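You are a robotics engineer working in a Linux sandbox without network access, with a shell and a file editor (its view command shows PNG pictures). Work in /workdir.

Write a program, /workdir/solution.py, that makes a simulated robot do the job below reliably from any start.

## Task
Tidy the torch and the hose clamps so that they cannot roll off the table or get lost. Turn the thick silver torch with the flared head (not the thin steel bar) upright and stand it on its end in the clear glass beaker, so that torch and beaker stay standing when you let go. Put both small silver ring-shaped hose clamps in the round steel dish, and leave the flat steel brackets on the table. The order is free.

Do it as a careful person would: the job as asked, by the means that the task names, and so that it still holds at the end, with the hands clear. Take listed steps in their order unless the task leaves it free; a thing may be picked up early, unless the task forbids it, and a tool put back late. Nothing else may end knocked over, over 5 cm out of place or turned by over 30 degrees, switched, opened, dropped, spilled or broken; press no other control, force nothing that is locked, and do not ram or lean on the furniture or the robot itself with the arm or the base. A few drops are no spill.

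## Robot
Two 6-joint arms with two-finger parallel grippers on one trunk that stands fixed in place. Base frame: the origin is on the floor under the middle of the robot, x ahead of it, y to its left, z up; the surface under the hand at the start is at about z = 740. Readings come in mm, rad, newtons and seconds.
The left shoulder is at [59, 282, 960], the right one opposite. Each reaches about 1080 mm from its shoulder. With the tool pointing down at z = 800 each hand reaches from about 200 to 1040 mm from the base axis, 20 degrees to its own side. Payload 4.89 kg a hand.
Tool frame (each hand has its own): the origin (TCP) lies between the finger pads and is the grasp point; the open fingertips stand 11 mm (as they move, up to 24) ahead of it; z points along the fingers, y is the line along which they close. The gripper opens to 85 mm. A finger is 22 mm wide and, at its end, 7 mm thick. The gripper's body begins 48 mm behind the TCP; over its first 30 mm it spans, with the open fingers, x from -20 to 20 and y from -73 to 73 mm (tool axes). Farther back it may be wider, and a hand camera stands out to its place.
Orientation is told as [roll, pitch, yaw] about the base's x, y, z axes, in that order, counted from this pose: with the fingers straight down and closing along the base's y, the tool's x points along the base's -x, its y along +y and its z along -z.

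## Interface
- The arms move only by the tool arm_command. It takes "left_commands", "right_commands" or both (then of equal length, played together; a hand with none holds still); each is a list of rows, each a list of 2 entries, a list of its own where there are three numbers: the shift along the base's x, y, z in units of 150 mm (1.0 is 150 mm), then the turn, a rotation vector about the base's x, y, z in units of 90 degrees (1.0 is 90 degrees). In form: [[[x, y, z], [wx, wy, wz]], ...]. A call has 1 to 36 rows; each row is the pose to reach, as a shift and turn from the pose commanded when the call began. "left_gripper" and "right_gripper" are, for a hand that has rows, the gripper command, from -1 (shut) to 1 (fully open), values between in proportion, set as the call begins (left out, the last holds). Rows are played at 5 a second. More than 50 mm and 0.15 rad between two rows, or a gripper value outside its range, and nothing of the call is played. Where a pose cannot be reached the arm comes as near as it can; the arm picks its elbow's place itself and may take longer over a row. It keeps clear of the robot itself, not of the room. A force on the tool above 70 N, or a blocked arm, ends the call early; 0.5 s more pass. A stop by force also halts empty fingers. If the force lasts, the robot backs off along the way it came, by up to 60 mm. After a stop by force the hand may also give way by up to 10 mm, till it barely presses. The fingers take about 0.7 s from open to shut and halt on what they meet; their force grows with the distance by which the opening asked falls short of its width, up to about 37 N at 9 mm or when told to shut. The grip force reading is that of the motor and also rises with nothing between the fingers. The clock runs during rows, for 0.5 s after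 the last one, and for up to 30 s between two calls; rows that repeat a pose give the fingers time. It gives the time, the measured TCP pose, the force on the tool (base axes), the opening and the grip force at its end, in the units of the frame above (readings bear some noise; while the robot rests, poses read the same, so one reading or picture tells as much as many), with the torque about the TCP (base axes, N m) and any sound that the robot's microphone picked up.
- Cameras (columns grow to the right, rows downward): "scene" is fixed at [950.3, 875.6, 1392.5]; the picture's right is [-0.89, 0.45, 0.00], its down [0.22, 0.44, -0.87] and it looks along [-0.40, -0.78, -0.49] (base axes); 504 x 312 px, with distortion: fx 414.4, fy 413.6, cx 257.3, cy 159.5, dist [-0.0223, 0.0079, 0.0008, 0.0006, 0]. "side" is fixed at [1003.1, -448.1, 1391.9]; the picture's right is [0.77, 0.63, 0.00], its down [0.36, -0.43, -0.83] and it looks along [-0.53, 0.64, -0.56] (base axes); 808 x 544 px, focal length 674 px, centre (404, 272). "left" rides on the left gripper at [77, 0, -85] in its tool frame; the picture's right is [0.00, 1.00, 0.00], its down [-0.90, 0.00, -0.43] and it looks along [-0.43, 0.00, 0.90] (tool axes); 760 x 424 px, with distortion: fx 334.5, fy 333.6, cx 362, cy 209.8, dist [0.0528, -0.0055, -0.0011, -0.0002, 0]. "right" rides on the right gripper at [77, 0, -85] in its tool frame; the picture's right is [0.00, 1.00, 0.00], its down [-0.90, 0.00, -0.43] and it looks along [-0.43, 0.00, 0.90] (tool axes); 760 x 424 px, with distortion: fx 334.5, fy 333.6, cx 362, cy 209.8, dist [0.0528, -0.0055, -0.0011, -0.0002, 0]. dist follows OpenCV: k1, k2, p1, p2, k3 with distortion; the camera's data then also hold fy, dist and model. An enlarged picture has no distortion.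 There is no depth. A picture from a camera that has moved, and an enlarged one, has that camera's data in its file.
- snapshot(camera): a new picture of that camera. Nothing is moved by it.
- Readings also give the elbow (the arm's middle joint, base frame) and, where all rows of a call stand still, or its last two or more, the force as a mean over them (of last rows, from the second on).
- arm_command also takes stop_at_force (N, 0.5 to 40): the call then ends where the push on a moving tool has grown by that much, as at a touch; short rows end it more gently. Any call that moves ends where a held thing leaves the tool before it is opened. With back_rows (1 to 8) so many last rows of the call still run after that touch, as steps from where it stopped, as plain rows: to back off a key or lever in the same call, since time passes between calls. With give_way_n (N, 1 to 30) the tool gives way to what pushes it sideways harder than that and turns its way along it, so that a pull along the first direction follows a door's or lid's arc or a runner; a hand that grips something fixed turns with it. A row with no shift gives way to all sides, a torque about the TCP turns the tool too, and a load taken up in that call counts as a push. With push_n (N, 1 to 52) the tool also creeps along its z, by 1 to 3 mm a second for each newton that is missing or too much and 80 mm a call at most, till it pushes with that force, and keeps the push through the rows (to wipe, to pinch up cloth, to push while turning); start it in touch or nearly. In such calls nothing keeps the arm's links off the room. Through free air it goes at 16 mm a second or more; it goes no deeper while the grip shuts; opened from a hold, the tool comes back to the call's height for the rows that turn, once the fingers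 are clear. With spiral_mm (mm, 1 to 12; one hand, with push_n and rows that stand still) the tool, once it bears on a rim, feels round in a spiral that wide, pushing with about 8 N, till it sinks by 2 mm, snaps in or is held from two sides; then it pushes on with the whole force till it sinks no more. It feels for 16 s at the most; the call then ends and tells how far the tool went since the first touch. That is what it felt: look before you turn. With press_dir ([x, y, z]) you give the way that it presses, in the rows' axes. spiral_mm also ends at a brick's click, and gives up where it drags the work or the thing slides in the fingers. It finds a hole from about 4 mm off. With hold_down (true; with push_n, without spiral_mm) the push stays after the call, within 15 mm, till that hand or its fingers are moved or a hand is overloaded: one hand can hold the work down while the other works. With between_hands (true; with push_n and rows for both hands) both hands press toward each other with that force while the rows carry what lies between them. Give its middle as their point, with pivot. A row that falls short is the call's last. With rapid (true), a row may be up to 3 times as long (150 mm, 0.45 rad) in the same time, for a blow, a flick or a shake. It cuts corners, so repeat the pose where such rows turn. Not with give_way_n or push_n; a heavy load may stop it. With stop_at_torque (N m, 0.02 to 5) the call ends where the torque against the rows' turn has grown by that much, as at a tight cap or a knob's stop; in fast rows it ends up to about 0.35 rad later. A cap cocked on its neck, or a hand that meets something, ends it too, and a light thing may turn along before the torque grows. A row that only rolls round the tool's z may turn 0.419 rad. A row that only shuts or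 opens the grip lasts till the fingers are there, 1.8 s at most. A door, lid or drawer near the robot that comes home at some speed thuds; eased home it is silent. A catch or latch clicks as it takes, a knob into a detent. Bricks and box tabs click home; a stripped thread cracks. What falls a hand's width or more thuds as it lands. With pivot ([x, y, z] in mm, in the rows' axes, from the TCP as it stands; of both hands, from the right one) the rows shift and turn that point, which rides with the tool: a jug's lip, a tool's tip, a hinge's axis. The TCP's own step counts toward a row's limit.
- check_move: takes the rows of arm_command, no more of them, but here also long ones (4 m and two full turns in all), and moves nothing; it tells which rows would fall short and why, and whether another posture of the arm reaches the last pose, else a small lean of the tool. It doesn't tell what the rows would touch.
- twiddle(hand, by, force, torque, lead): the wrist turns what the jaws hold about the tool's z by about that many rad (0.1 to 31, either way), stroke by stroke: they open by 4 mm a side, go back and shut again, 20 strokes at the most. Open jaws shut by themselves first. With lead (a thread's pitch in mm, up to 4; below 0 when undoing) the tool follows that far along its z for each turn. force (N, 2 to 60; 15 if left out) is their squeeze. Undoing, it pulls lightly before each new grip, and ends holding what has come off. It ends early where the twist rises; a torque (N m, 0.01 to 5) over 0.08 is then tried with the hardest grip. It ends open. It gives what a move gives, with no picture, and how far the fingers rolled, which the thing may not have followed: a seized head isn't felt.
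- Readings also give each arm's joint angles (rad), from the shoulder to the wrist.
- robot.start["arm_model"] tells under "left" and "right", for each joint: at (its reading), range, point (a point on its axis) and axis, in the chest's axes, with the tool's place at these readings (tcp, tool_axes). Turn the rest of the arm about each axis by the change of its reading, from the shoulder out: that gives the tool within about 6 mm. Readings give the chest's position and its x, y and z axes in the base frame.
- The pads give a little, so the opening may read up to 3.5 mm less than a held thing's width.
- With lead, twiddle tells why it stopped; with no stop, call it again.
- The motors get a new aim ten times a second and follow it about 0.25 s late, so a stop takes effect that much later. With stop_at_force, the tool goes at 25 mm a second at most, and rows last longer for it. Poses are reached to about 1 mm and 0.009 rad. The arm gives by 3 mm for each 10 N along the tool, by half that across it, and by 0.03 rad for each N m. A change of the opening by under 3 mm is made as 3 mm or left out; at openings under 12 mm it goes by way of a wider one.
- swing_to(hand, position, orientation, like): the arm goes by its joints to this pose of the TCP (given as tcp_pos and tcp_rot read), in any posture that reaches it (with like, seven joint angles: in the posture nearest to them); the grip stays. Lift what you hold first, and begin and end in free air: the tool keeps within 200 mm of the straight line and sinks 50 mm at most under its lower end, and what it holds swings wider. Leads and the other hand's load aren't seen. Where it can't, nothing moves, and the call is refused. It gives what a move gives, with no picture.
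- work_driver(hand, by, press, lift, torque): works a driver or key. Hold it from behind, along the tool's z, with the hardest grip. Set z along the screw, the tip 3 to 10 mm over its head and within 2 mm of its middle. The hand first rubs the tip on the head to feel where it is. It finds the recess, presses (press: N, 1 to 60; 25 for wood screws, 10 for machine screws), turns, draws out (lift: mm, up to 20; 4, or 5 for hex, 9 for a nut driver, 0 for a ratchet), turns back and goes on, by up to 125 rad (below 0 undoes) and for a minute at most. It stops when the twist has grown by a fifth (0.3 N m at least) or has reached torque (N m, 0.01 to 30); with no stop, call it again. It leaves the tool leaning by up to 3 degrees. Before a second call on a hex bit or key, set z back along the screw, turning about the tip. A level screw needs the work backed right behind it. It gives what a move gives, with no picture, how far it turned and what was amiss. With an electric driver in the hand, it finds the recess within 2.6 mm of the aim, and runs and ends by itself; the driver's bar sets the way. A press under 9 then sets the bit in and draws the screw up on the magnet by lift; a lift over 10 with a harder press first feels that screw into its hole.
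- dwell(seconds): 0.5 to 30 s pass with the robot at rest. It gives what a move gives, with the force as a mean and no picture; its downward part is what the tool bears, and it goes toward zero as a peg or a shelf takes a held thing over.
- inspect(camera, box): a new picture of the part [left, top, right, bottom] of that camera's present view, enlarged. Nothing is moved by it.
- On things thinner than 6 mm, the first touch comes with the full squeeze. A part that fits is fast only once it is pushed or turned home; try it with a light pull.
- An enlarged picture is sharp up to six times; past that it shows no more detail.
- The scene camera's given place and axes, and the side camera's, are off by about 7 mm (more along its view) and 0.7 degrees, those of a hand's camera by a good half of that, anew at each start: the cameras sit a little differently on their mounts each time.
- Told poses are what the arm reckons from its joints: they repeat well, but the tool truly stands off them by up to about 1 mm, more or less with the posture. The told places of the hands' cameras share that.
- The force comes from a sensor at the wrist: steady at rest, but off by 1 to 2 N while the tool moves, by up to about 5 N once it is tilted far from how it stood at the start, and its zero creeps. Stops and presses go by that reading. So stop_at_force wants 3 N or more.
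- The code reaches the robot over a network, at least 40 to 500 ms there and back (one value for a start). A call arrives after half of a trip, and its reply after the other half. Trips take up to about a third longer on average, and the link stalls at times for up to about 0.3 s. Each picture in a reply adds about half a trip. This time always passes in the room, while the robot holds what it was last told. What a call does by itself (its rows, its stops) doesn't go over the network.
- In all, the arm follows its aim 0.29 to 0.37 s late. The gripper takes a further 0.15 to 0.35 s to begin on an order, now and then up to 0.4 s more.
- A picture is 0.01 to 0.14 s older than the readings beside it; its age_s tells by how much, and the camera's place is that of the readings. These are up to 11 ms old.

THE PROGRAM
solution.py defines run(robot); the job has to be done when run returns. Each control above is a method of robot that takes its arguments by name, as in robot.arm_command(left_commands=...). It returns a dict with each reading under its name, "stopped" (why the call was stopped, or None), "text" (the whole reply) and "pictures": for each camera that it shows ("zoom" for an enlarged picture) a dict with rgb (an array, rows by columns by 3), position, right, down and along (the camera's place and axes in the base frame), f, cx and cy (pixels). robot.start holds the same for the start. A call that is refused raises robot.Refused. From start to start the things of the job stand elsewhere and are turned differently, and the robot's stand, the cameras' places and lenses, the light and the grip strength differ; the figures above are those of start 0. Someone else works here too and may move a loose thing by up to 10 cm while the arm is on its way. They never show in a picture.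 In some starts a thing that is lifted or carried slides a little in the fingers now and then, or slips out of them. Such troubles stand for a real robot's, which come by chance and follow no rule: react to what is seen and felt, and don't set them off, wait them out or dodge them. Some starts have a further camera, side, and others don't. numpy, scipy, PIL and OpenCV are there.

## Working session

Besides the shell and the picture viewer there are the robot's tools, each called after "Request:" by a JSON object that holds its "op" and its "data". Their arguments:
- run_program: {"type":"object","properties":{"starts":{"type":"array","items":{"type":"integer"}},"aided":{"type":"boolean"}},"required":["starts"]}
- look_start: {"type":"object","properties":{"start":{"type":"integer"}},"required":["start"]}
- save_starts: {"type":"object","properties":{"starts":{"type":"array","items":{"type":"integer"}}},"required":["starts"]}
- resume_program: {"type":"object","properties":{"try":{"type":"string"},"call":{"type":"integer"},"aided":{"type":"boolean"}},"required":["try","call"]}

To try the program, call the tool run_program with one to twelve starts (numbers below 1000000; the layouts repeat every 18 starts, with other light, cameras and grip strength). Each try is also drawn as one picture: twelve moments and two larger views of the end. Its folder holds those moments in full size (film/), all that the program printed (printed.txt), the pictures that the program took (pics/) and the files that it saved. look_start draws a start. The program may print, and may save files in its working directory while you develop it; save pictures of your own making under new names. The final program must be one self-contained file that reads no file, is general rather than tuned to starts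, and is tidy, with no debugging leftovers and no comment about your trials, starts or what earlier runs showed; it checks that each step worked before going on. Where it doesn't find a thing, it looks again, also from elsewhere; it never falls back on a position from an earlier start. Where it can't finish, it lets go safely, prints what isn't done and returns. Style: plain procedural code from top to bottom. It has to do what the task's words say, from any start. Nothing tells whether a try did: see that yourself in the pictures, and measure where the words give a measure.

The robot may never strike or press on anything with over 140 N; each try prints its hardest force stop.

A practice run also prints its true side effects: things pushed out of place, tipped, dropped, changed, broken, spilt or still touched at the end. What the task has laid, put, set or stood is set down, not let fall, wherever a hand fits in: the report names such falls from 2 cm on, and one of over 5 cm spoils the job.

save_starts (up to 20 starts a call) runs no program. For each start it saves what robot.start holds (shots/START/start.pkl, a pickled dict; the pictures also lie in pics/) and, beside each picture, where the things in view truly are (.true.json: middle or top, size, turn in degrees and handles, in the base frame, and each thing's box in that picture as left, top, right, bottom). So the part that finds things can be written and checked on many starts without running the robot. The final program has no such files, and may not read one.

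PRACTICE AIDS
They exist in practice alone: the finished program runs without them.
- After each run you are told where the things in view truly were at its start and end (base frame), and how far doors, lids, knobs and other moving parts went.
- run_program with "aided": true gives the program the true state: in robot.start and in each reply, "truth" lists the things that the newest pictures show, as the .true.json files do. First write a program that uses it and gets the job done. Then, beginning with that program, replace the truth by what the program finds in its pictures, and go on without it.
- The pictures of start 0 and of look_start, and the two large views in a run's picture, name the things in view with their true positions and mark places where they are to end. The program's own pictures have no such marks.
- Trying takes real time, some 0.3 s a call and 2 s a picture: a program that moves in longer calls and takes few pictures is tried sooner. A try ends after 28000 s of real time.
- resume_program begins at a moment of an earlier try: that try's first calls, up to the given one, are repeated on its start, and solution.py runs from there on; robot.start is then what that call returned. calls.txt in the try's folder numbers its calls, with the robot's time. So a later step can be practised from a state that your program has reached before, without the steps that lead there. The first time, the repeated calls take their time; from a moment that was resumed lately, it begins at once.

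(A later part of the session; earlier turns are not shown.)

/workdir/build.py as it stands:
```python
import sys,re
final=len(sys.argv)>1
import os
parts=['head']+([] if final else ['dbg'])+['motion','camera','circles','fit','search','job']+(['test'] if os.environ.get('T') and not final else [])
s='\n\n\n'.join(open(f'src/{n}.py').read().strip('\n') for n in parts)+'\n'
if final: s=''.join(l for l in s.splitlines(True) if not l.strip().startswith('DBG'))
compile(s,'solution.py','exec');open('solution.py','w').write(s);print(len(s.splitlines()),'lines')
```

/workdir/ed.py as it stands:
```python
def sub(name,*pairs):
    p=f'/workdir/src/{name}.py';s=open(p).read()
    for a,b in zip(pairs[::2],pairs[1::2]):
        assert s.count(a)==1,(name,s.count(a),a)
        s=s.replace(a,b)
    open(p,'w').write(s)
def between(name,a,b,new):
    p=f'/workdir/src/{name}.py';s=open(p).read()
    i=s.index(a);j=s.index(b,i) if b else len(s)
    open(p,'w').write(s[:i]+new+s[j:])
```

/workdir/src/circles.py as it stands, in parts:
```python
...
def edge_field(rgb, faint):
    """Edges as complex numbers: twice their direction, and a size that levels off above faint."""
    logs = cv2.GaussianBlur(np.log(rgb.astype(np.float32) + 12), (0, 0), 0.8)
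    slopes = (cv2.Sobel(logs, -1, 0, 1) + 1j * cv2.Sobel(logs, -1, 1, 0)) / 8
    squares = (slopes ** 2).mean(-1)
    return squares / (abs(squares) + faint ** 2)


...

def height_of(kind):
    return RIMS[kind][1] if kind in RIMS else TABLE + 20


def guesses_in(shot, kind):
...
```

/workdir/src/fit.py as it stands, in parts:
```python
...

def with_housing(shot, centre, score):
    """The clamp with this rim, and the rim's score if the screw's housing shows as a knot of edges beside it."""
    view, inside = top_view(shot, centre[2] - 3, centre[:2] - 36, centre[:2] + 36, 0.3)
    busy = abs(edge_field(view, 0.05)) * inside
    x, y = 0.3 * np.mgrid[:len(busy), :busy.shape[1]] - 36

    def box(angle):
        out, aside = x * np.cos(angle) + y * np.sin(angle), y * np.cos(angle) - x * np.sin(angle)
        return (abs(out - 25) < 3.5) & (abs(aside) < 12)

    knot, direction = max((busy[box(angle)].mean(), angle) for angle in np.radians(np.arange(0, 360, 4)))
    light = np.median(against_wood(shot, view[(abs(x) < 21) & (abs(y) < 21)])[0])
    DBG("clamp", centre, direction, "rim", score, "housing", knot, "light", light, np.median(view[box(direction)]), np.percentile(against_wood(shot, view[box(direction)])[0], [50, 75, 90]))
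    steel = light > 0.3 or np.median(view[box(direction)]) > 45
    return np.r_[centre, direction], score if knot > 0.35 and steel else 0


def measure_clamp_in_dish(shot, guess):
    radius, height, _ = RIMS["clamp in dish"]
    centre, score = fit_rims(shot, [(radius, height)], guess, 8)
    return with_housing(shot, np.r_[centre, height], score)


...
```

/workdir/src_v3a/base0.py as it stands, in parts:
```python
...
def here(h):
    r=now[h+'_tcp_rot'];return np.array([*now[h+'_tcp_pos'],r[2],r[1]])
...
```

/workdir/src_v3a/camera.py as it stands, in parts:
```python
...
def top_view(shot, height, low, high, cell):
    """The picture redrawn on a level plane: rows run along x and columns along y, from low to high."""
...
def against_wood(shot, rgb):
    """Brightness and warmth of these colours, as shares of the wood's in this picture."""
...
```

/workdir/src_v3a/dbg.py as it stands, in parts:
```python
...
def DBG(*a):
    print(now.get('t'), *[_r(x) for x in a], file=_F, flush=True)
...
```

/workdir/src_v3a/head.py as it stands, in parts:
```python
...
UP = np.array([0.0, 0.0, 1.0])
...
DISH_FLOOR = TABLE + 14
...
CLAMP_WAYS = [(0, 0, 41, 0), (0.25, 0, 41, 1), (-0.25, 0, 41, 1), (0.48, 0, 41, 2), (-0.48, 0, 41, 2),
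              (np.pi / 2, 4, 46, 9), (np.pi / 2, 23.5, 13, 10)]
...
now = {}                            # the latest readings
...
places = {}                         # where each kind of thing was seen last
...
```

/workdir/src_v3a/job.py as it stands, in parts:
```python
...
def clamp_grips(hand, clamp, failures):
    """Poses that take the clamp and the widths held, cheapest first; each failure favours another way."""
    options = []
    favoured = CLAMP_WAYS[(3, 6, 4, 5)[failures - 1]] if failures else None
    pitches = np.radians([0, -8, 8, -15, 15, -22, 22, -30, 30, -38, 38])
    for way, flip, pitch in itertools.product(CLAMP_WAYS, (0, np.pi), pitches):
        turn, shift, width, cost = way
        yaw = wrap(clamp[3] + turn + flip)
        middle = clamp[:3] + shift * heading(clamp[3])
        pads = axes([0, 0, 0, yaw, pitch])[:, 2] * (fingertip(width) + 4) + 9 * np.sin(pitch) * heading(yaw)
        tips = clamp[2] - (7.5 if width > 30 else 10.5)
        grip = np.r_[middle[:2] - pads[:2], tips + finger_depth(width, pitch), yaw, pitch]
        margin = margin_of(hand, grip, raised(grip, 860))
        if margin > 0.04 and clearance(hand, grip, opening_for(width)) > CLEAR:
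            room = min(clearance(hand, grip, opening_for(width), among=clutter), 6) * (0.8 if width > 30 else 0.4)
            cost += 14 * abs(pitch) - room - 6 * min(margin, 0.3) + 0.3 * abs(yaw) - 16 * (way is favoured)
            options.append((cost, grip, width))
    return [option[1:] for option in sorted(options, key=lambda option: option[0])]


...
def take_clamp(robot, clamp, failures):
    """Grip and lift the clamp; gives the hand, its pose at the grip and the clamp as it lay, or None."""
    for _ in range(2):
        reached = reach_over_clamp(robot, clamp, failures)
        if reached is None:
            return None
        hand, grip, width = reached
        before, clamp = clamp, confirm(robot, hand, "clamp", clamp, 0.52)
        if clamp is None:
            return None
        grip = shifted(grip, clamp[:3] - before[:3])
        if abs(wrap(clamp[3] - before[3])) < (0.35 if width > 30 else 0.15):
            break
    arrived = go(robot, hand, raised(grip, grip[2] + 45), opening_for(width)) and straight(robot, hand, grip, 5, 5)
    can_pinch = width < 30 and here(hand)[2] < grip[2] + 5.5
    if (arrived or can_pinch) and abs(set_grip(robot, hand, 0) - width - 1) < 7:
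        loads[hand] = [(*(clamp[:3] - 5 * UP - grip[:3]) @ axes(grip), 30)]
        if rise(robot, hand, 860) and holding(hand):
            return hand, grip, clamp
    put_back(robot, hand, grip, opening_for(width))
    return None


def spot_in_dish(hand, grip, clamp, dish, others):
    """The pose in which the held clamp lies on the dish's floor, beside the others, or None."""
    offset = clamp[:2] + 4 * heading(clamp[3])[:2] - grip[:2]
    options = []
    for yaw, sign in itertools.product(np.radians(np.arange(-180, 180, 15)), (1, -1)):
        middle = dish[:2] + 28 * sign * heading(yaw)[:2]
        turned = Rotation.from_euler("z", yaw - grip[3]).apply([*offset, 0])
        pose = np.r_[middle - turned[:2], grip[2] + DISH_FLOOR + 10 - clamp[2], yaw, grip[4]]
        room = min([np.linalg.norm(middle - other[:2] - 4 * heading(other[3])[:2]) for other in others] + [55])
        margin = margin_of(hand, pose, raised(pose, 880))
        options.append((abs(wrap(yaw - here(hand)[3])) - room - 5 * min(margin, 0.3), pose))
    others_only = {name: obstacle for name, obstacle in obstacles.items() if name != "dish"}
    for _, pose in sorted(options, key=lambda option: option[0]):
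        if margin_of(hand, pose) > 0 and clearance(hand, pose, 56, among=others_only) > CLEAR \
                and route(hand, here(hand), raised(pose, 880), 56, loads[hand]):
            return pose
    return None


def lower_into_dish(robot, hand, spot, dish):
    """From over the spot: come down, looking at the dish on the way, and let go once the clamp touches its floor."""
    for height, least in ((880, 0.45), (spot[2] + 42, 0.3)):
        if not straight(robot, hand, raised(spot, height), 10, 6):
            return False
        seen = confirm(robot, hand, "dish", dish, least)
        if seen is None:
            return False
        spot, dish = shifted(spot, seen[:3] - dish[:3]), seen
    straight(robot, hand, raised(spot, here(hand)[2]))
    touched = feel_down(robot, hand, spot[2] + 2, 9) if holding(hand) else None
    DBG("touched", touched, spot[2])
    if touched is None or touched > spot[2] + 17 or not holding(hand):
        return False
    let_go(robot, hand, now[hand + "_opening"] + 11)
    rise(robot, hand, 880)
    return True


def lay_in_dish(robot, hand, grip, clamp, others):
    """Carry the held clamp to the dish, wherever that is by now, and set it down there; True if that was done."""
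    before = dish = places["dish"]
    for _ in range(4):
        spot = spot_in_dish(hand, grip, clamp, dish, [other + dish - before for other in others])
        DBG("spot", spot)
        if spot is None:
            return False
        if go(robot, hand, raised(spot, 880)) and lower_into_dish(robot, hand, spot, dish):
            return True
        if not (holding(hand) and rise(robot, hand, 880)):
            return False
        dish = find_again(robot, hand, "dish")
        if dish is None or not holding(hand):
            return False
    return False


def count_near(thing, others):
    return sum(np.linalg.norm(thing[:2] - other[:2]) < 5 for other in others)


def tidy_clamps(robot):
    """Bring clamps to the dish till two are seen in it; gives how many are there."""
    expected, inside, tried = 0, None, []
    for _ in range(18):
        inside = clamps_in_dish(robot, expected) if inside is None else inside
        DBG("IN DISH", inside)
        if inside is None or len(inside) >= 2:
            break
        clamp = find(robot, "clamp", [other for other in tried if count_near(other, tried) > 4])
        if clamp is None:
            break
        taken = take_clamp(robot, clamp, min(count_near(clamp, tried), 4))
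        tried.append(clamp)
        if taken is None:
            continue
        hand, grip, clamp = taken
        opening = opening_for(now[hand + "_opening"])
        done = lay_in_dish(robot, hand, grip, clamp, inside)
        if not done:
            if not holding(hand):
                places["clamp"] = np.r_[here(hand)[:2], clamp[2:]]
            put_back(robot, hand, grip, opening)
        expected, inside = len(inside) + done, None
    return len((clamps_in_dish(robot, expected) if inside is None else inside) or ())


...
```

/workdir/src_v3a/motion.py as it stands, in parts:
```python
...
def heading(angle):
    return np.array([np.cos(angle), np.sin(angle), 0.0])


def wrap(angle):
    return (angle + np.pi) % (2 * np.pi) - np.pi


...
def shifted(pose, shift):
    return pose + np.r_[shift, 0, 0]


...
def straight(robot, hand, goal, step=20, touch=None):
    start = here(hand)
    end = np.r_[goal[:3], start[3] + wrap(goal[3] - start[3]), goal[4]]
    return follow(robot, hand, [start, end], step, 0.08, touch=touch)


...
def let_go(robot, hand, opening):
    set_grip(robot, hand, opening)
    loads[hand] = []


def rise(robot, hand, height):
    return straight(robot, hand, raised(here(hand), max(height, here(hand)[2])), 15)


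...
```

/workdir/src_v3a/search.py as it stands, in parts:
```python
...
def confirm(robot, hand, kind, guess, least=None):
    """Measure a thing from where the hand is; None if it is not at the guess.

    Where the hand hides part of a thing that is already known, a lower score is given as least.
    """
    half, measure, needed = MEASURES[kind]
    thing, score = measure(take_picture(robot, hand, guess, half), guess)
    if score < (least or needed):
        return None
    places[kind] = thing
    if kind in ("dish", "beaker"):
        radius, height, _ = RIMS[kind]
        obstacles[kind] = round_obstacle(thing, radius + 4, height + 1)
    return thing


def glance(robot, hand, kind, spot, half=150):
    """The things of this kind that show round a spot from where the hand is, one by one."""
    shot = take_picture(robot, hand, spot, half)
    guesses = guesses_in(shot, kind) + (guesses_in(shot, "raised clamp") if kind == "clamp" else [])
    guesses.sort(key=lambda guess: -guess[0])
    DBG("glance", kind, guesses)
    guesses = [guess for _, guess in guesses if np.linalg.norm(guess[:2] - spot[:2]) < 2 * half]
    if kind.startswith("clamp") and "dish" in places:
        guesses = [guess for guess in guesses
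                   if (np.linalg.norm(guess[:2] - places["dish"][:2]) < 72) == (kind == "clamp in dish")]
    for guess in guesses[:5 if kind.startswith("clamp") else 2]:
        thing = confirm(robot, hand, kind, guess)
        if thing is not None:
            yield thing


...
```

View /workdir/sheet_a.png

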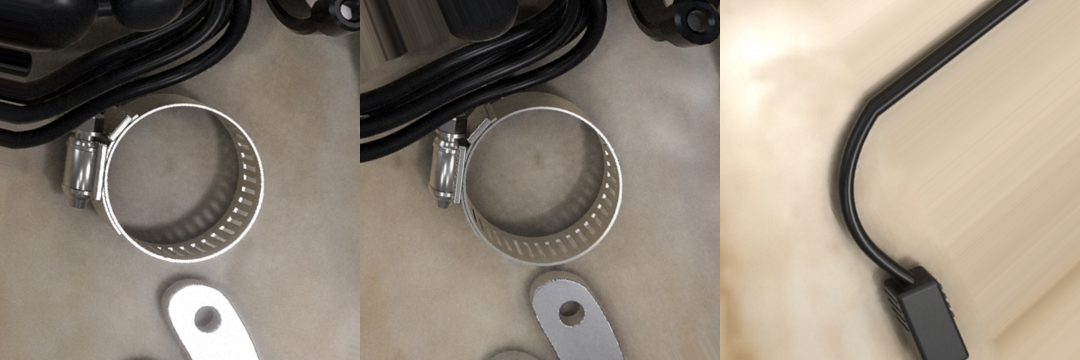

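```bash
cd /workdir && python - <<'E'
from ed import *
between('fit','def with_housing(','def measure_clamp_in_dish','''def with_housing(shot, centre, score):
    """The clamp with this rim, and the rim's score if the screw's housing shows as a bright knot of edges beside it."""
    view, inside = top_view(shot, centre[2] - 3, centre[:2] - 36, centre[:2] + 36, 0.3)
    busy, light = abs(edge_field(view, 0.05)) * inside, against_wood(shot, view)[0]
    x, y = 0.3 * np.mgrid[:len(busy), :busy.shape[1]] - 36
    knots = []
    for angle in np.radians(np.arange(0, 360, 4)):
        out, aside = x * np.cos(angle) + y * np.sin(angle), y * np.cos(angle) - x * np.sin(angle)
        box = (abs(out - 25) < 3.5) & (abs(aside) < 12)
        knots.append((busy[box].mean() * min(light[box].mean() / 0.6, 1), angle))
    knot, direction = max(knots)
    DBG("clamp", centre, direction, "rim", score, "housing", knot)
    return np.r_[centre, direction], score if knot > 0.35 else 0


''')
sub('search','''    guesses = guesses_in(shot, kind) + (guesses_in(shot, "raised clamp") if kind == "clamp" else [])
    guesses.sort(key=lambda guess: -guess[0])
    DBG("glance", kind, guesses)
    guesses = [guess for _, guess in guesses if np.linalg.norm(guess[:2] - spot[:2]) < 2 * half]
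    if kind.startswith("clamp") and "dish" in places:
        guesses = [guess for guess in guesses
                   if (np.linalg.norm(guess[:2] - places["dish"][:2]) < 72) == (kind == "clamp in dish")]
    for guess in guesses[:5 if kind.startswith("clamp") else 2]:
        thing = confirm(robot, hand, kind, guess)
        if thing is not None:
            yield thing
''','''    for look, count in LOOKS[kind]:
        guesses = [guess for _, guess in guesses_in(shot, look) if np.linalg.norm(guess[:2] - spot[:2]) < 2 * half]
        DBG("glance", look, guesses)
        if "clamp" in kind and "dish" in places:
            guesses = [guess for guess in guesses
                       if (np.linalg.norm(guess[:2] - places["dish"][:2]) < 85) == (kind == "clamp in dish")]
        for guess in guesses[:count]:
            thing = confirm(robot, hand, kind, guess)
            if thing is not None:
                yield thing
''','    places[kind] = thing\n','    places[kind] = thing[:4]\n')
sub('circles','def height_of(kind):','''# For each kind of thing: the looks that it may have, and how many guesses of each are followed up.
LOOKS = {"clamp": [("clamp", 3), ("clamp on edge", 3), ("raised clamp", 2)], "clamp in dish": [("clamp in dish", 5)],
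         "dish": [("dish", 2)], "beaker": [("beaker", 2)], "torch": [("torch", 2)]}


def height_of(kind):''')
sub('job','''    favoured = CLAMP_WAYS[(3, 6, 4, 5)[failures - 1]] if failures else None
''','''    ways = CLAMP_WAYS[clamp[4]]
    favoured = ways[failures % len(ways)] if failures else None
''','itertools.product(CLAMP_WAYS, (0, np.pi), pitches)','itertools.product(ways, (0, np.pi), pitches)',
'''        if abs(wrap(clamp[3] - before[3])) < (0.35 if width > 30 else 0.15):
''','''        if clamp[4] == before[4] and abs(wrap(clamp[3] - before[3])) < (0.35 if width > 30 else 0.15):
''',
'(clamp[:3] - 5 * UP - grip[:3])','(clamp[:3] - (clamp[4] / 2 - 2) * UP - grip[:3])',
'''    offset = clamp[:2] + 4 * heading(clamp[3])[:2] - grip[:2]
''','''    aside = 4 * heading(clamp[3]) if clamp[4] == LYING else 15 * heading(grip[3] + np.pi / 2)
    offset = (clamp[:3] + aside - grip[:3])[:2]
''','grip[2] + DISH_FLOOR + 10 - clamp[2]','grip[2] - clamp[2] + clamp[4] + DISH_FLOOR - 4',
'''    let_go(robot, hand, now[hand + "_opening"] + 11)
    rise(robot, hand, 880)
    return True
''','''    let_go(robot, hand, now[hand + "_opening"] + 11)
    return True
''','''and lower_into_dish(robot, hand, spot, dish):
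            return True
''','''and lower_into_dish(robot, hand, spot, dish):
            if clamp[4] == ON_EDGE:     # a finger lays it flat on the way out
                straight(robot, hand, shifted(here(hand), 28 * heading(spot[3] + np.pi / 2) + 4 * UP), 4, 5)
            rise(robot, hand, 880)
            return True
''','np.r_[here(hand)[:2], clamp[2:]]','np.r_[here(hand)[:2], clamp[2:4]]',
'min(count_near(clamp, tried), 4))','count_near(clamp, tried))')
E
grep -n "72\b" src/search.py; python build.py; sed -n 75,135p runs/017_start310806/calls.txt | tr '\n' ';'
```

```text
1369 lines
75 143.9 s arm_command;76 146.6 s arm_command;77 151.0 s arm_command;78 152.1 s arm_command;79 152.2 s inspect;80 155.9 s arm_command;81 156.0 s inspect;82 157.3 s arm_command;83 159.7 s arm_command;84 162.4 s arm_command;85 164.9 s arm_command;86 167.6 s arm_command;87 172.3 s arm_command;88 172.4 s inspect;89 172.5 s inspect;90 174.6 s arm_command;91 174.7 s inspect;92 174.8 s inspect;93 179.3 s arm_command;94 179.4 s inspect;95 179.6 s inspect;96 180.2 s inspect;97 180.6 s inspect;98 181.1 s inspect;99 181.5 s inspect;100 187.1 s arm_command;101 187.2 s inspect;102 187.4 s inspect;103 187.8 s inspect;104 188.2 s inspect;105 188.6 s inspect;106 189.0 s inspect;107 192.3 s arm_command;108 192.4 s inspect;109 192.7 s inspect;110 193.1 s inspect;111 193.5 s inspect;112 193.9 s inspect;113 194.3 s inspect;114 197.1 s arm_command;115 197.2 s inspect;116 197.4 s inspect;117 197.8 s inspect;118 198.2 s inspect;119 198.6 s inspect;120 199.0 s inspect;121 201.2 s arm_command;122 201.4 s inspect;123 201.7 s inspect;124 202.1 s inspect;125 202.5 s inspect;126 202.9 s inspect;127 203.3 s inspect;128 205.9 s arm_command;129 206.0 s inspect;130 206.2 s inspect;131 206.6 s inspect;132 207.0 s inspect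;133 207.4 s inspect;134 207.8 s inspect;135 210.2 s arm_command;
```

```bash
cd /workdir && python - <<'E'
from ed import *
sub('search','''            guesses = [guess for guess in guesses
                       if (np.linalg.norm(guess[:2] - places["dish"][:2]) < 85) == (kind == "clamp in dish")]
''','''            near, far = (0, 60) if kind == "clamp in dish" else (80, np.inf)
            guesses = [guess for guess in guesses if near <= np.linalg.norm(guess[:2] - places["dish"][:2]) < far]
''')
E
python build.py
```

```text
1369 lines
```

Request:
{"op": "resume_program", "data": {"try": "017_start310806", "call": 86, "aided": true}}

```text
start 310806: the program crashed; ended at 168 s after 0 calls; force stops 0; side effects: hose clamp was dropped, not set down; hose clamp was let fall 11 cm into its place; picture: runs/018_start310806/film.png
truly, at the start (base frame, mm): torch middle [410.0, 0.0, 762.0], turned -133.0 degrees; measuring beaker middle [591.0, 59.0, 787.0], turned -114.0 degrees; hose clamp middle [869.0, 204.0, 750.0], turned -90.0 degrees; parts dish middle [520.0, 365.0, 761.0], turned 143.0 degrees; hose clamp middle [899.0, 139.0, 750.0], turned -90.0 degrees; plus key middle [716.0, 196.0, 785.0], slid to -0.0 (shut 0.0, open 2.0); display lead middle [723.0, 289.0, 752.0]; power key middle [703.0, 194.0, 771.0], slid to -0.0 (shut 0.0, open 2.0); minus key middle [690.0, 193.0, 757.0], slid to -0.0 (shut 0.0, open 2.0); handlebar display middle [733.0, 169.0, 767.0], turned -90.0 degrees; throttle grip middle [804.0, 281.0, 760.0], turned to -0.0 degrees (shut 0.0, open 65.0); extension bar middle [500.0, 162.0, 749.0], turned 0.0 degrees
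truly, at the end (base frame, mm): torch middle [410.0, 0.0, 762.0], turned -133.0 degrees; measuring beaker middle [591.0, 59.0, 787.0], turned -114.0 degrees; hose clamp middle [520.0, 340.0, 760.0], turned -95.0 degrees; parts dish middle [520.0, 365.0, 761.0], turned 143.0 degrees; hose clamp middle [790.0, 239.0, 753.0], turned -81.0 degrees; left clamp band middle [540.0, 341.0, 760.0], turned to 0.0 degrees (shut 0.0, open 15.0); left clamp screw middle [512.0, 322.0, 760.0], turned to 0.3 degrees (shut 0.0, open 360.0); extension bar middle [500.0, 162.0, 749.0], turned 0.0 degrees; display lead middle [723.0, 289.0, 752.0]; minus key middle [690.0, 192.0, 757.0], slid to -0.0 (shut 0.0, open 2.0); power key middle [702.0, 194.0, 771.0], slid to -0.0 (shut 0.0, open 2.0); plus key middle [715.0, 196.0, 785.0], slid to -0.0 (shut 0.0, open 2.0); handlebar display middle [732.0, 169.0, 767.0], turned -90.0 degrees; right clamp band middle [790.0, 238.0, 773.0], turned to 0.0 degrees (shut 0.0, open 15.0); throttle grip middle [804.0, 282.0, 760.0], turned to -0.0 degrees (shut 0.0, open 65.0); twist throttle middle [880.0, 285.0, 761.0], turned -78.0 degrees
truly, parts that move: plus key slides from 0 (shut) to 2 (open) mm: -0 at the start, -0 to -0 on the way, -0 at the end; power key slides from 0 (shut) to 2 (open) mm: -0 at the start, -0 to -0 on the way, -0 at the end; minus key slides from 0 (shut) to 2 (open) mm: -0 at the start, -0 to -0 on the way, -0 at the end; throttle grip turns from 0 (shut) to 65 (open) degrees: -0 at the start, -0 to -0 on the way, -0 at the end; zip slider slides from 0 (shut) to 197 (open) mm: 0 at the start, 0 to 0 on the way, 0 at the end; left clamp screw turns from 0 (shut) to 360 (open) degrees: 0 at the start, 0 to 0.3 on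 the way, 0.3 at the end; left clamp band turns from 0 (shut) to 15 (open) degrees: -0 at the start, -0 to -0 on the way, 0 at the end; cut-off lever turns from 0 (shut) to 26 (open) degrees: -0 at the start, -0 to -0 on the way, -0 at the end
Traceback (most recent call last):
  File "solution.py", line 1356, in run
    learn_camera(hand, robot.start["pictures"][hand])
                       ~~~~~~~~~~~~~~~~~~~~~~~^^^^^^
KeyError: 'left'
```

```bash
cd /workdir && cat > src/tail.py <<'E'
_run = run
def run(robot):
    if "left" not in robot.start.get("pictures", {}):
        robot.start["pictures"] = {h: robot.snapshot(camera=h)["pictures"][h] for h in ("left", "right", "scene")}
    _run(robot)
E
sed -i "s/+(\['test'\] if/+([] if final else ['tail'])+(['test'] if/" build.py && python build.py && tail -7 solution.py
```

```text
1376 lines


_run = run
def run(robot):
    if "left" not in robot.start.get("pictures", {}):
        robot.start["pictures"] = {h: robot.snapshot(camera=h)["pictures"][h] for h in ("left", "right", "scene")}
    _run(robot)
```

Request:
{"op": "resume_program", "data": {"try": "017_start310806", "call": 86, "aided": true}}

```text
start 310806: the program ran to its end; ended at 490 s after 173 calls; force stops 0; side effects: none; picture: runs/019_start310806/film.png
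truly, at the start (base frame, mm): torch middle [410.0, 0.0, 762.0], turned -133.0 degrees; measuring beaker middle [591.0, 59.0, 787.0], turned -114.0 degrees; hose clamp middle [869.0, 204.0, 750.0], turned -90.0 degrees; parts dish middle [520.0, 365.0, 761.0], turned 143.0 degrees; hose clamp middle [899.0, 139.0, 750.0], turned -90.0 degrees; plus key middle [716.0, 196.0, 785.0], slid to -0.0 (shut 0.0, open 2.0); display lead middle [723.0, 289.0, 752.0]; power key middle [703.0, 194.0, 771.0], slid to -0.0 (shut 0.0, open 2.0); minus key middle [690.0, 193.0, 757.0], slid to -0.0 (shut 0.0, open 2.0); handlebar display middle [733.0, 169.0, 767.0], turned -90.0 degrees; throttle grip middle [804.0, 281.0, 760.0], turned to -0.0 degrees (shut 0.0, open 65.0); extension bar middle [500.0, 162.0, 749.0], turned 0.0 degrees
truly, at the end (base frame, mm): torch middle [590.0, 56.0, 826.0], turned 96.0 degrees; measuring beaker middle [591.0, 59.0, 787.0], turned -114.0 degrees; hose clamp middle [520.0, 340.0, 760.0], turned -95.0 degrees; parts dish middle [520.0, 365.0, 761.0], turned 143.0 degrees; hose clamp middle [518.0, 395.0, 760.0], turned -92.0 degrees; right clamp screw middle [511.0, 376.0, 760.0], turned to 0.1 degrees (shut 0.0, open 360.0); right clamp band middle [539.0, 397.0, 760.0], turned to 0.0 degrees (shut 0.0, open 15.0); left clamp screw middle [512.0, 322.0, 760.0], turned to 0.3 degrees (shut 0.0, open 360.0); left clamp band middle [540.0, 341.0, 760.0], turned to 0.0 degrees (shut 0.0, open 15.0)
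truly, parts that move: plus key slides from 0 (shut) to 2 (open) mm: -0 at the start, -0 to -0 on the way, -0 at the end; power key slides from 0 (shut) to 2 (open) mm: -0 at the start, -0 to -0 on the way, -0 at the end; minus key slides from 0 (shut) to 2 (open) mm: -0 at the start, -0 to -0 on the way, -0 at the end; throttle grip turns from 0 (shut) to 65 (open) degrees: -0 at the start, -0 to -0 on the way, -0 at the end; left clamp band turns from 0 (shut) to 15 (open) degrees: 0 at the start, 0 to 0 on the way, 0 at the end; left clamp screw turns from 0 (shut) to 360 (open) degrees: 0.3 at the start, 0.3 to 0.3 on the way, 0.3 at the end; right clamp band turns from 0 (shut) to 15 (open) degrees: 0 at the start, 0 to 0 on the way, 0 at the end; right clamp screw turns from 0 (shut) to 360 (open) degrees: 0.1 at the start, 0.1 to 0.1 on the way, 0.1 at the end
The left hand lost its load, 132 mm above the table.
The left hand lost its load, 242 mm above the table.
Done: both hose clamps lie in the dish and the torch stands in the beaker.
```

```bash
cd /workdir && cat > lg2.py <<'E'
import sys,re
d=sys.argv[1];lo,hi=float(sys.argv[2]),float(sys.argv[3])
for l in open('runs/'+d+'/dbg.txt'):
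    w=l.split()
    if not lo<=float(w[0])<=hi or w[1] in('check','go','glance','lifted','dish','beaker','hints','matches','mount'): continue
    if w[1]=='pic':
        m=re.findall(r"\[' clamp', (\[[^\]]*\]), ([-\d.]+), ([-\d.]+)\]",l);t=' '.join('%s y%s t%s'%(a.replace('.0',''),b[:-2],c) for a,b,c in m)
        if t!=globals().get('last'): print('   p'+w[2],t)
        last=t;continue
    if w[1]=='clamp' and ' rim ' in l and float(l.split(' rim ')[1].split()[0])<.55: continue
    if w[1]=='edge' and float(w[-2])<.33: continue
    if w[1]=='mv' and 'stopped' not in l and float(re.findall(r'\[([^\]]*)\]',l)[1].split(',')[2])>815: continue
    print(re.sub(r'(\.\d\d)\d+',r'\1',l.strip())[:175])
E
python lg2.py 019_start310806 225 490 | head -70
```

```text
   p13 [520, 340, 760] y-95 t0 [790, 239, 753] y-81 t90
236.6 clamp [527.98, 344.09, 766.0] 4.4 rim 0.87 housing 0.56
240.5 clamp [527.96, 343.71, 766.0] 4.47 rim 0.81 housing 0.60
246.4 clamp [528.29, 344.25, 766.0] 4.47 rim 0.88 housing 0.50
246.4 IN DISH [[527.96, 343.71, 766.0, 4.47]]
258.7 edge [763.35, 121.49, 757.7, -1.81, -0.73] 0.35 0.05
258.7 edge [789.58, 242.97, 761.21, 1.73, 0.0] 0.56 0.40
258.7 clamp grip left [789.61, 242.98, 794.7, -1.41, 0.0] 11 True 10.63
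273.5 edge [789.37, 241.29, 762.14, 1.72, 0.02] 0.4 0.56
281.0   mv left [789.76, 241.35, 795.63, -1.41, 0.0] [790.0, 241.3, 795.1] F [0.0, 0.3, -0.1] o 24.0
283.7   mv left [790.0, 241.4, 795.2, -1.41, -0.01] [790.0, 241.4, 795.2] F [-0.1, 0.5, 0.1] o 11.5
286.1 spot [497.71, 389.25, 803.0, -1.31, 0.0]
   p32 [520, 340, 760] y-95 t0 [498, 387, 837] y-75 t89
   p33 [520, 340, 760] y-95 t0 [498, 389, 801] y-75 t90
299.9   mv left [497.2, 390.3, 796.0, -1.31, -0.0] [497.2, 390.7, 811.2] F [-0.3, 0.9, 1.4] o 11.5 stopped in row 7 (left hand): the force on the tool changed by as much as wa
299.9 touched 811.2 803.0
302.3   mv left [497.2, 390.6, 811.2, -1.31, -0.0] [497.2, 390.6, 811.2] F [-0.6, 0.8, 0.4] o 22.4
305.2   mv left [524.25, 397.85, 815.2, -1.31, -0.0] [523.7, 397.3, 814.6] F [-0.1, 0.4, 0.0] o 22.4
   p34 [520, 340, 760] y-95 t0 [518, 395, 760] y-92 t0
314.5 clamp [527.91, 344.0, 766.0] 4.4 rim 0.88 housing 0.55
314.5 clamp [525.91, 399.19, 766.0] 4.47 rim 0.88 housing 0.62
314.5 clamp [525.83, 399.15, 766.0] 4.47 rim 0.89 housing 0.62
314.5 IN DISH [[527.91, 344.0, 766.0, 4.4], [525.91, 399.19, 766.0, 4.47]]
322.5 torch [[0.23, 424.27, 16.73, 0.83], [0.34, 410.03, 1.47, 3.97]]
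322.5 torch grip left [438.4, 32.44, 766.49, 0.83, 0.79] True 45.38
327.3 torch [[0.46, 409.96, 0.74, -2.32], [0.23, 430.21, 20.57, 0.71]]
330.4   mv left [438.45, 31.6, 811.49, 0.83, 0.79] [438.4, 31.1, 811.8] F [-0.8, 1.8, -0.8] o 51.8
330.4 torch [[0.54, 410.19, 0.82, -2.32], [0.26, 429.59, 21.41, 0.82]]
334.2   mv left [438.45, 31.6, 766.49, 0.83, 0.79] [438.0, 31.9, 766.2] F [-1.1, 1.9, -1.2] o 51.8
334.2 torch [[0.56, 410.1, 0.75, -2.32], [0.18, 429.64, 21.42, 0.82]]
337.4   mv left [438.1, 31.9, 766.3, 0.83, 0.78] [438.1, 31.9, 766.3] F [-0.4, 2.4, -1.2] o 30.1
339.6   mv left [438.1, 31.9, 880.0, 0.83, 0.78] [438.1, 32.1, 871.5] F [-1.3, 1.6, -0.8] o 0.0 stopped in row 9 (left hand): the held thing left the tool; the commanded pose 
351.6 torch [[0.22, 442.33, 32.07, 0.83], [0.4, 428.78, 17.6, 3.96]]
355.1 shift left 0 [428.78, 17.6, 760.0, -1.8]
359.1 torch [[0.35, 428.99, 17.49, -2.32], [0.25, 438.81, 27.93, 0.83]]
364.4   mv left [444.35, 33.92, 810.63, 0.82, 0.0] [444.2, 34.2, 811.1] F [-0.1, 0.1, 0.2] o 51.8
364.4 torch [[0.3, 429.08, 17.5, -2.32], [0.18, 439.96, 32.57, 0.96]]
368.2   mv left [444.35, 33.92, 765.63, 0.82, 0.0] [444.5, 34.1, 765.2] F [-0.1, 0.3, -0.1] o 51.8
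368.2 torch [[0.31, 429.44, 17.66, -2.32], [0.25, 442.67, 21.03, 0.72]]
371.3   mv left [444.5, 34.1, 765.3, 0.82, 0.0] [444.5, 34.1, 765.3] F [0.2, 0.9, 0.3] o 29.4
382.4   mv left [434.0, 39.8, 780.63, 1.34, 0.0] [434.2, 39.9, 780.8] F [-0.2, 0.5, -2.2] o 29.4
385.0   mv left [434.0, 39.8, 755.63, 1.34, 0.0] [434.0, 40.1, 765.6] F [-0.4, 0.5, -2.2] o 29.4 stopped in row 10 (left hand): the force on the tool changed by as much as was
387.7   mv left [433.9, 40.1, 765.6, 1.34, 0.0] [433.9, 40.1, 765.6] F [-0.6, 0.6, -0.3] o 51.8
399.5 torch [[0.26, 441.75, 62.13, 1.3], [0.41, 431.37, 17.84, 4.48]]
399.5 torch grip left [441.06, 58.71, 766.49, 1.34, 0.79] True 45.38
404.1 torch [[0.48, 428.72, 17.69, -1.8], [0.26, 435.57, 46.56, 1.35]]
407.2   mv left [438.21, 58.6, 811.49, 1.34, 0.79] [438.3, 58.1, 811.8] F [-1.0, 1.1, -0.6] o 51.8
407.2 torch [[0.53, 428.86, 17.47, -1.8], [0.25, 435.81, 44.75, 1.42]]
411.0   mv left [438.21, 58.6, 766.49, 1.34, 0.79] [438.2, 58.7, 766.7] F [-0.9, 1.2, -0.4] o 51.8
411.0 torch [[0.58, 428.92, 17.34, -1.8], [0.2, 440.21, 53.63, 1.35]]
414.2   mv left [438.2, 58.8, 766.8, 1.35, 0.79] [438.2, 58.8, 766.8] F [-0.8, 1.3, -0.6] o 30.1
417.0 hold [-48.7, 12.23, -0.23, 126.89] 0.43 [0.2, 0.41, 0.43, 0.42, 0.33, 0.32, 0.2, 0.18, 0.21]
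421.4   mv left [459.27, 31.11, 981.89, 1.41, 0.3] [443.8, 52.0, 982.2] F [-0.9, 1.5, -0.5] o 0.0 stopped in row 10 (left hand): the held thing left the tool; the commanded po
432.9 torch [[0.3, 446.03, 78.53, 1.28], [0.39, 437.55, 42.89, 4.48]]
432.9 torch grip left [447.11, 83.79, 766.49, 1.34, 0.79] True 45.38
437.4 torch [[0.47, 436.28, 42.46, -1.77], [0.25, 443.86, 71.68, 1.32]]
440.8   mv left [444.44, 83.66, 811.49, 1.38, 0.79] [444.2, 84.1, 810.9] F [-0.9, 1.0, -0.5] o 52.5
440.8 torch [[0.53, 435.35, 42.82, -1.8], [0.25, 440.55, 70.55, 1.48]]
444.3   mv left [444.44, 83.66, 766.49, 1.38, 0.79] [444.5, 84.1, 766.8] F [-0.5, 1.0, -0.4] o 52.5
444.3 torch [[0.57, 435.11, 42.74, -1.8], [0.2, 446.32, 78.46, 1.35]]
447.5   mv left [444.6, 84.1, 766.9, 1.38, 0.79] [444.6, 84.1, 766.9] F [-0.7, 0.8, 0.4] o 30.1
450.3 hold [-48.1, 11.08, 0.04, 125.35] 0.44 [0.28, 0.42, 0.44, 0.44, 0.35, 0.36, 0.23, 0.17, 0.23]
459.2 hold [-45.35, 12.69, -0.11, 127.78] 0.53 [0.22, 0.4, 0.53, 0.53, 0.49, 0.37, 0.22, 0.16, 0.22]
464.0 hold [-44.97, 12.46, -0.38, 128.65] 0.5 [0.25, 0.5, 0.5, 0.5, 0.4, 0.3, 0.26, 0.2, 0.23]
476.5   mv left [590.0, 48.0, 854.21, 1.57, -0.78] [589.7, 48.0, 870.7] F [1.2, 0.0, 1.1] o 30.1 stopped in row 9 (left hand): the force on the tool changed by as much as was 
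476.5 touched 870.7 870.21
483.7 stands 0.57
489.7 END 2 True
```

```bash
cd /workdir && T=1 python build.py && cat cl.py
```

```text
1401 lines
import sys,re,glob
for d in sorted(sum([glob.glob('runs/'+a) for a in sys.argv[1:]],[])):
    L=open(d+'/dbg.txt').read().splitlines(); out=[]; on=False; pic=0
    for i,l in enumerate(L):
        w=l.split()
        if w[1]=='pic': pic=w[2]
        if w[1]=='DROPPED':
            on=True; nxt=[x for x in L[i:] if ' pic ' in x][0]
            out.append('\n  DROP '+' '.join(f'{a}/{c}' for a,b,c in re.findall(r"(\[[^\[\]]*\]), ([-\d.]+), ([-\d.]+)\]",l)).replace('.0','')+f' p{pic}:')
        if not on: continue
        if w[1:3]==['clamp','grip']: out.append(f"g{l.split('] ')[1].split()[0]}(r{float(w[-1]):.0f},p{pic})")
        elif w[1]=='mv' and 'left the tool' in l: out.append('LEFT'+re.findall(r'\[[^\]]*\]',l)[1])
        elif w[1]=='mv' and 'stopped' in l and not 'touched' in L[min(i+1,len(L)-1)]:
            g=[eval(x) for x in re.findall(r'\[[^\]]*\]',l)[:2]]; out.append(f'STOP+{g[1][2]-g[0][2]:.0f}')
        elif w[1]=='mv' and ' mv ' in L[i-1] and float(L[i-1].split(' o ')[1].split()[0])>float(l.split(' o ')[1].split()[0])+4 and eval(re.findall(r'\[[^\]]*\]',l)[1])[2]<845 and re.findall(r'\[[^\]]*\]',l)[1]==re.findall(r'\[[^\]]*\]',L[i-1])[1]: out.append('shut'+l.split(' o ')[1].split()[0])
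        elif w[1]=='touched': out.append('SET' if 'None' not in l else 'NOTOUCH')
    print(d[5:],L[-1],' '.join(out))
```

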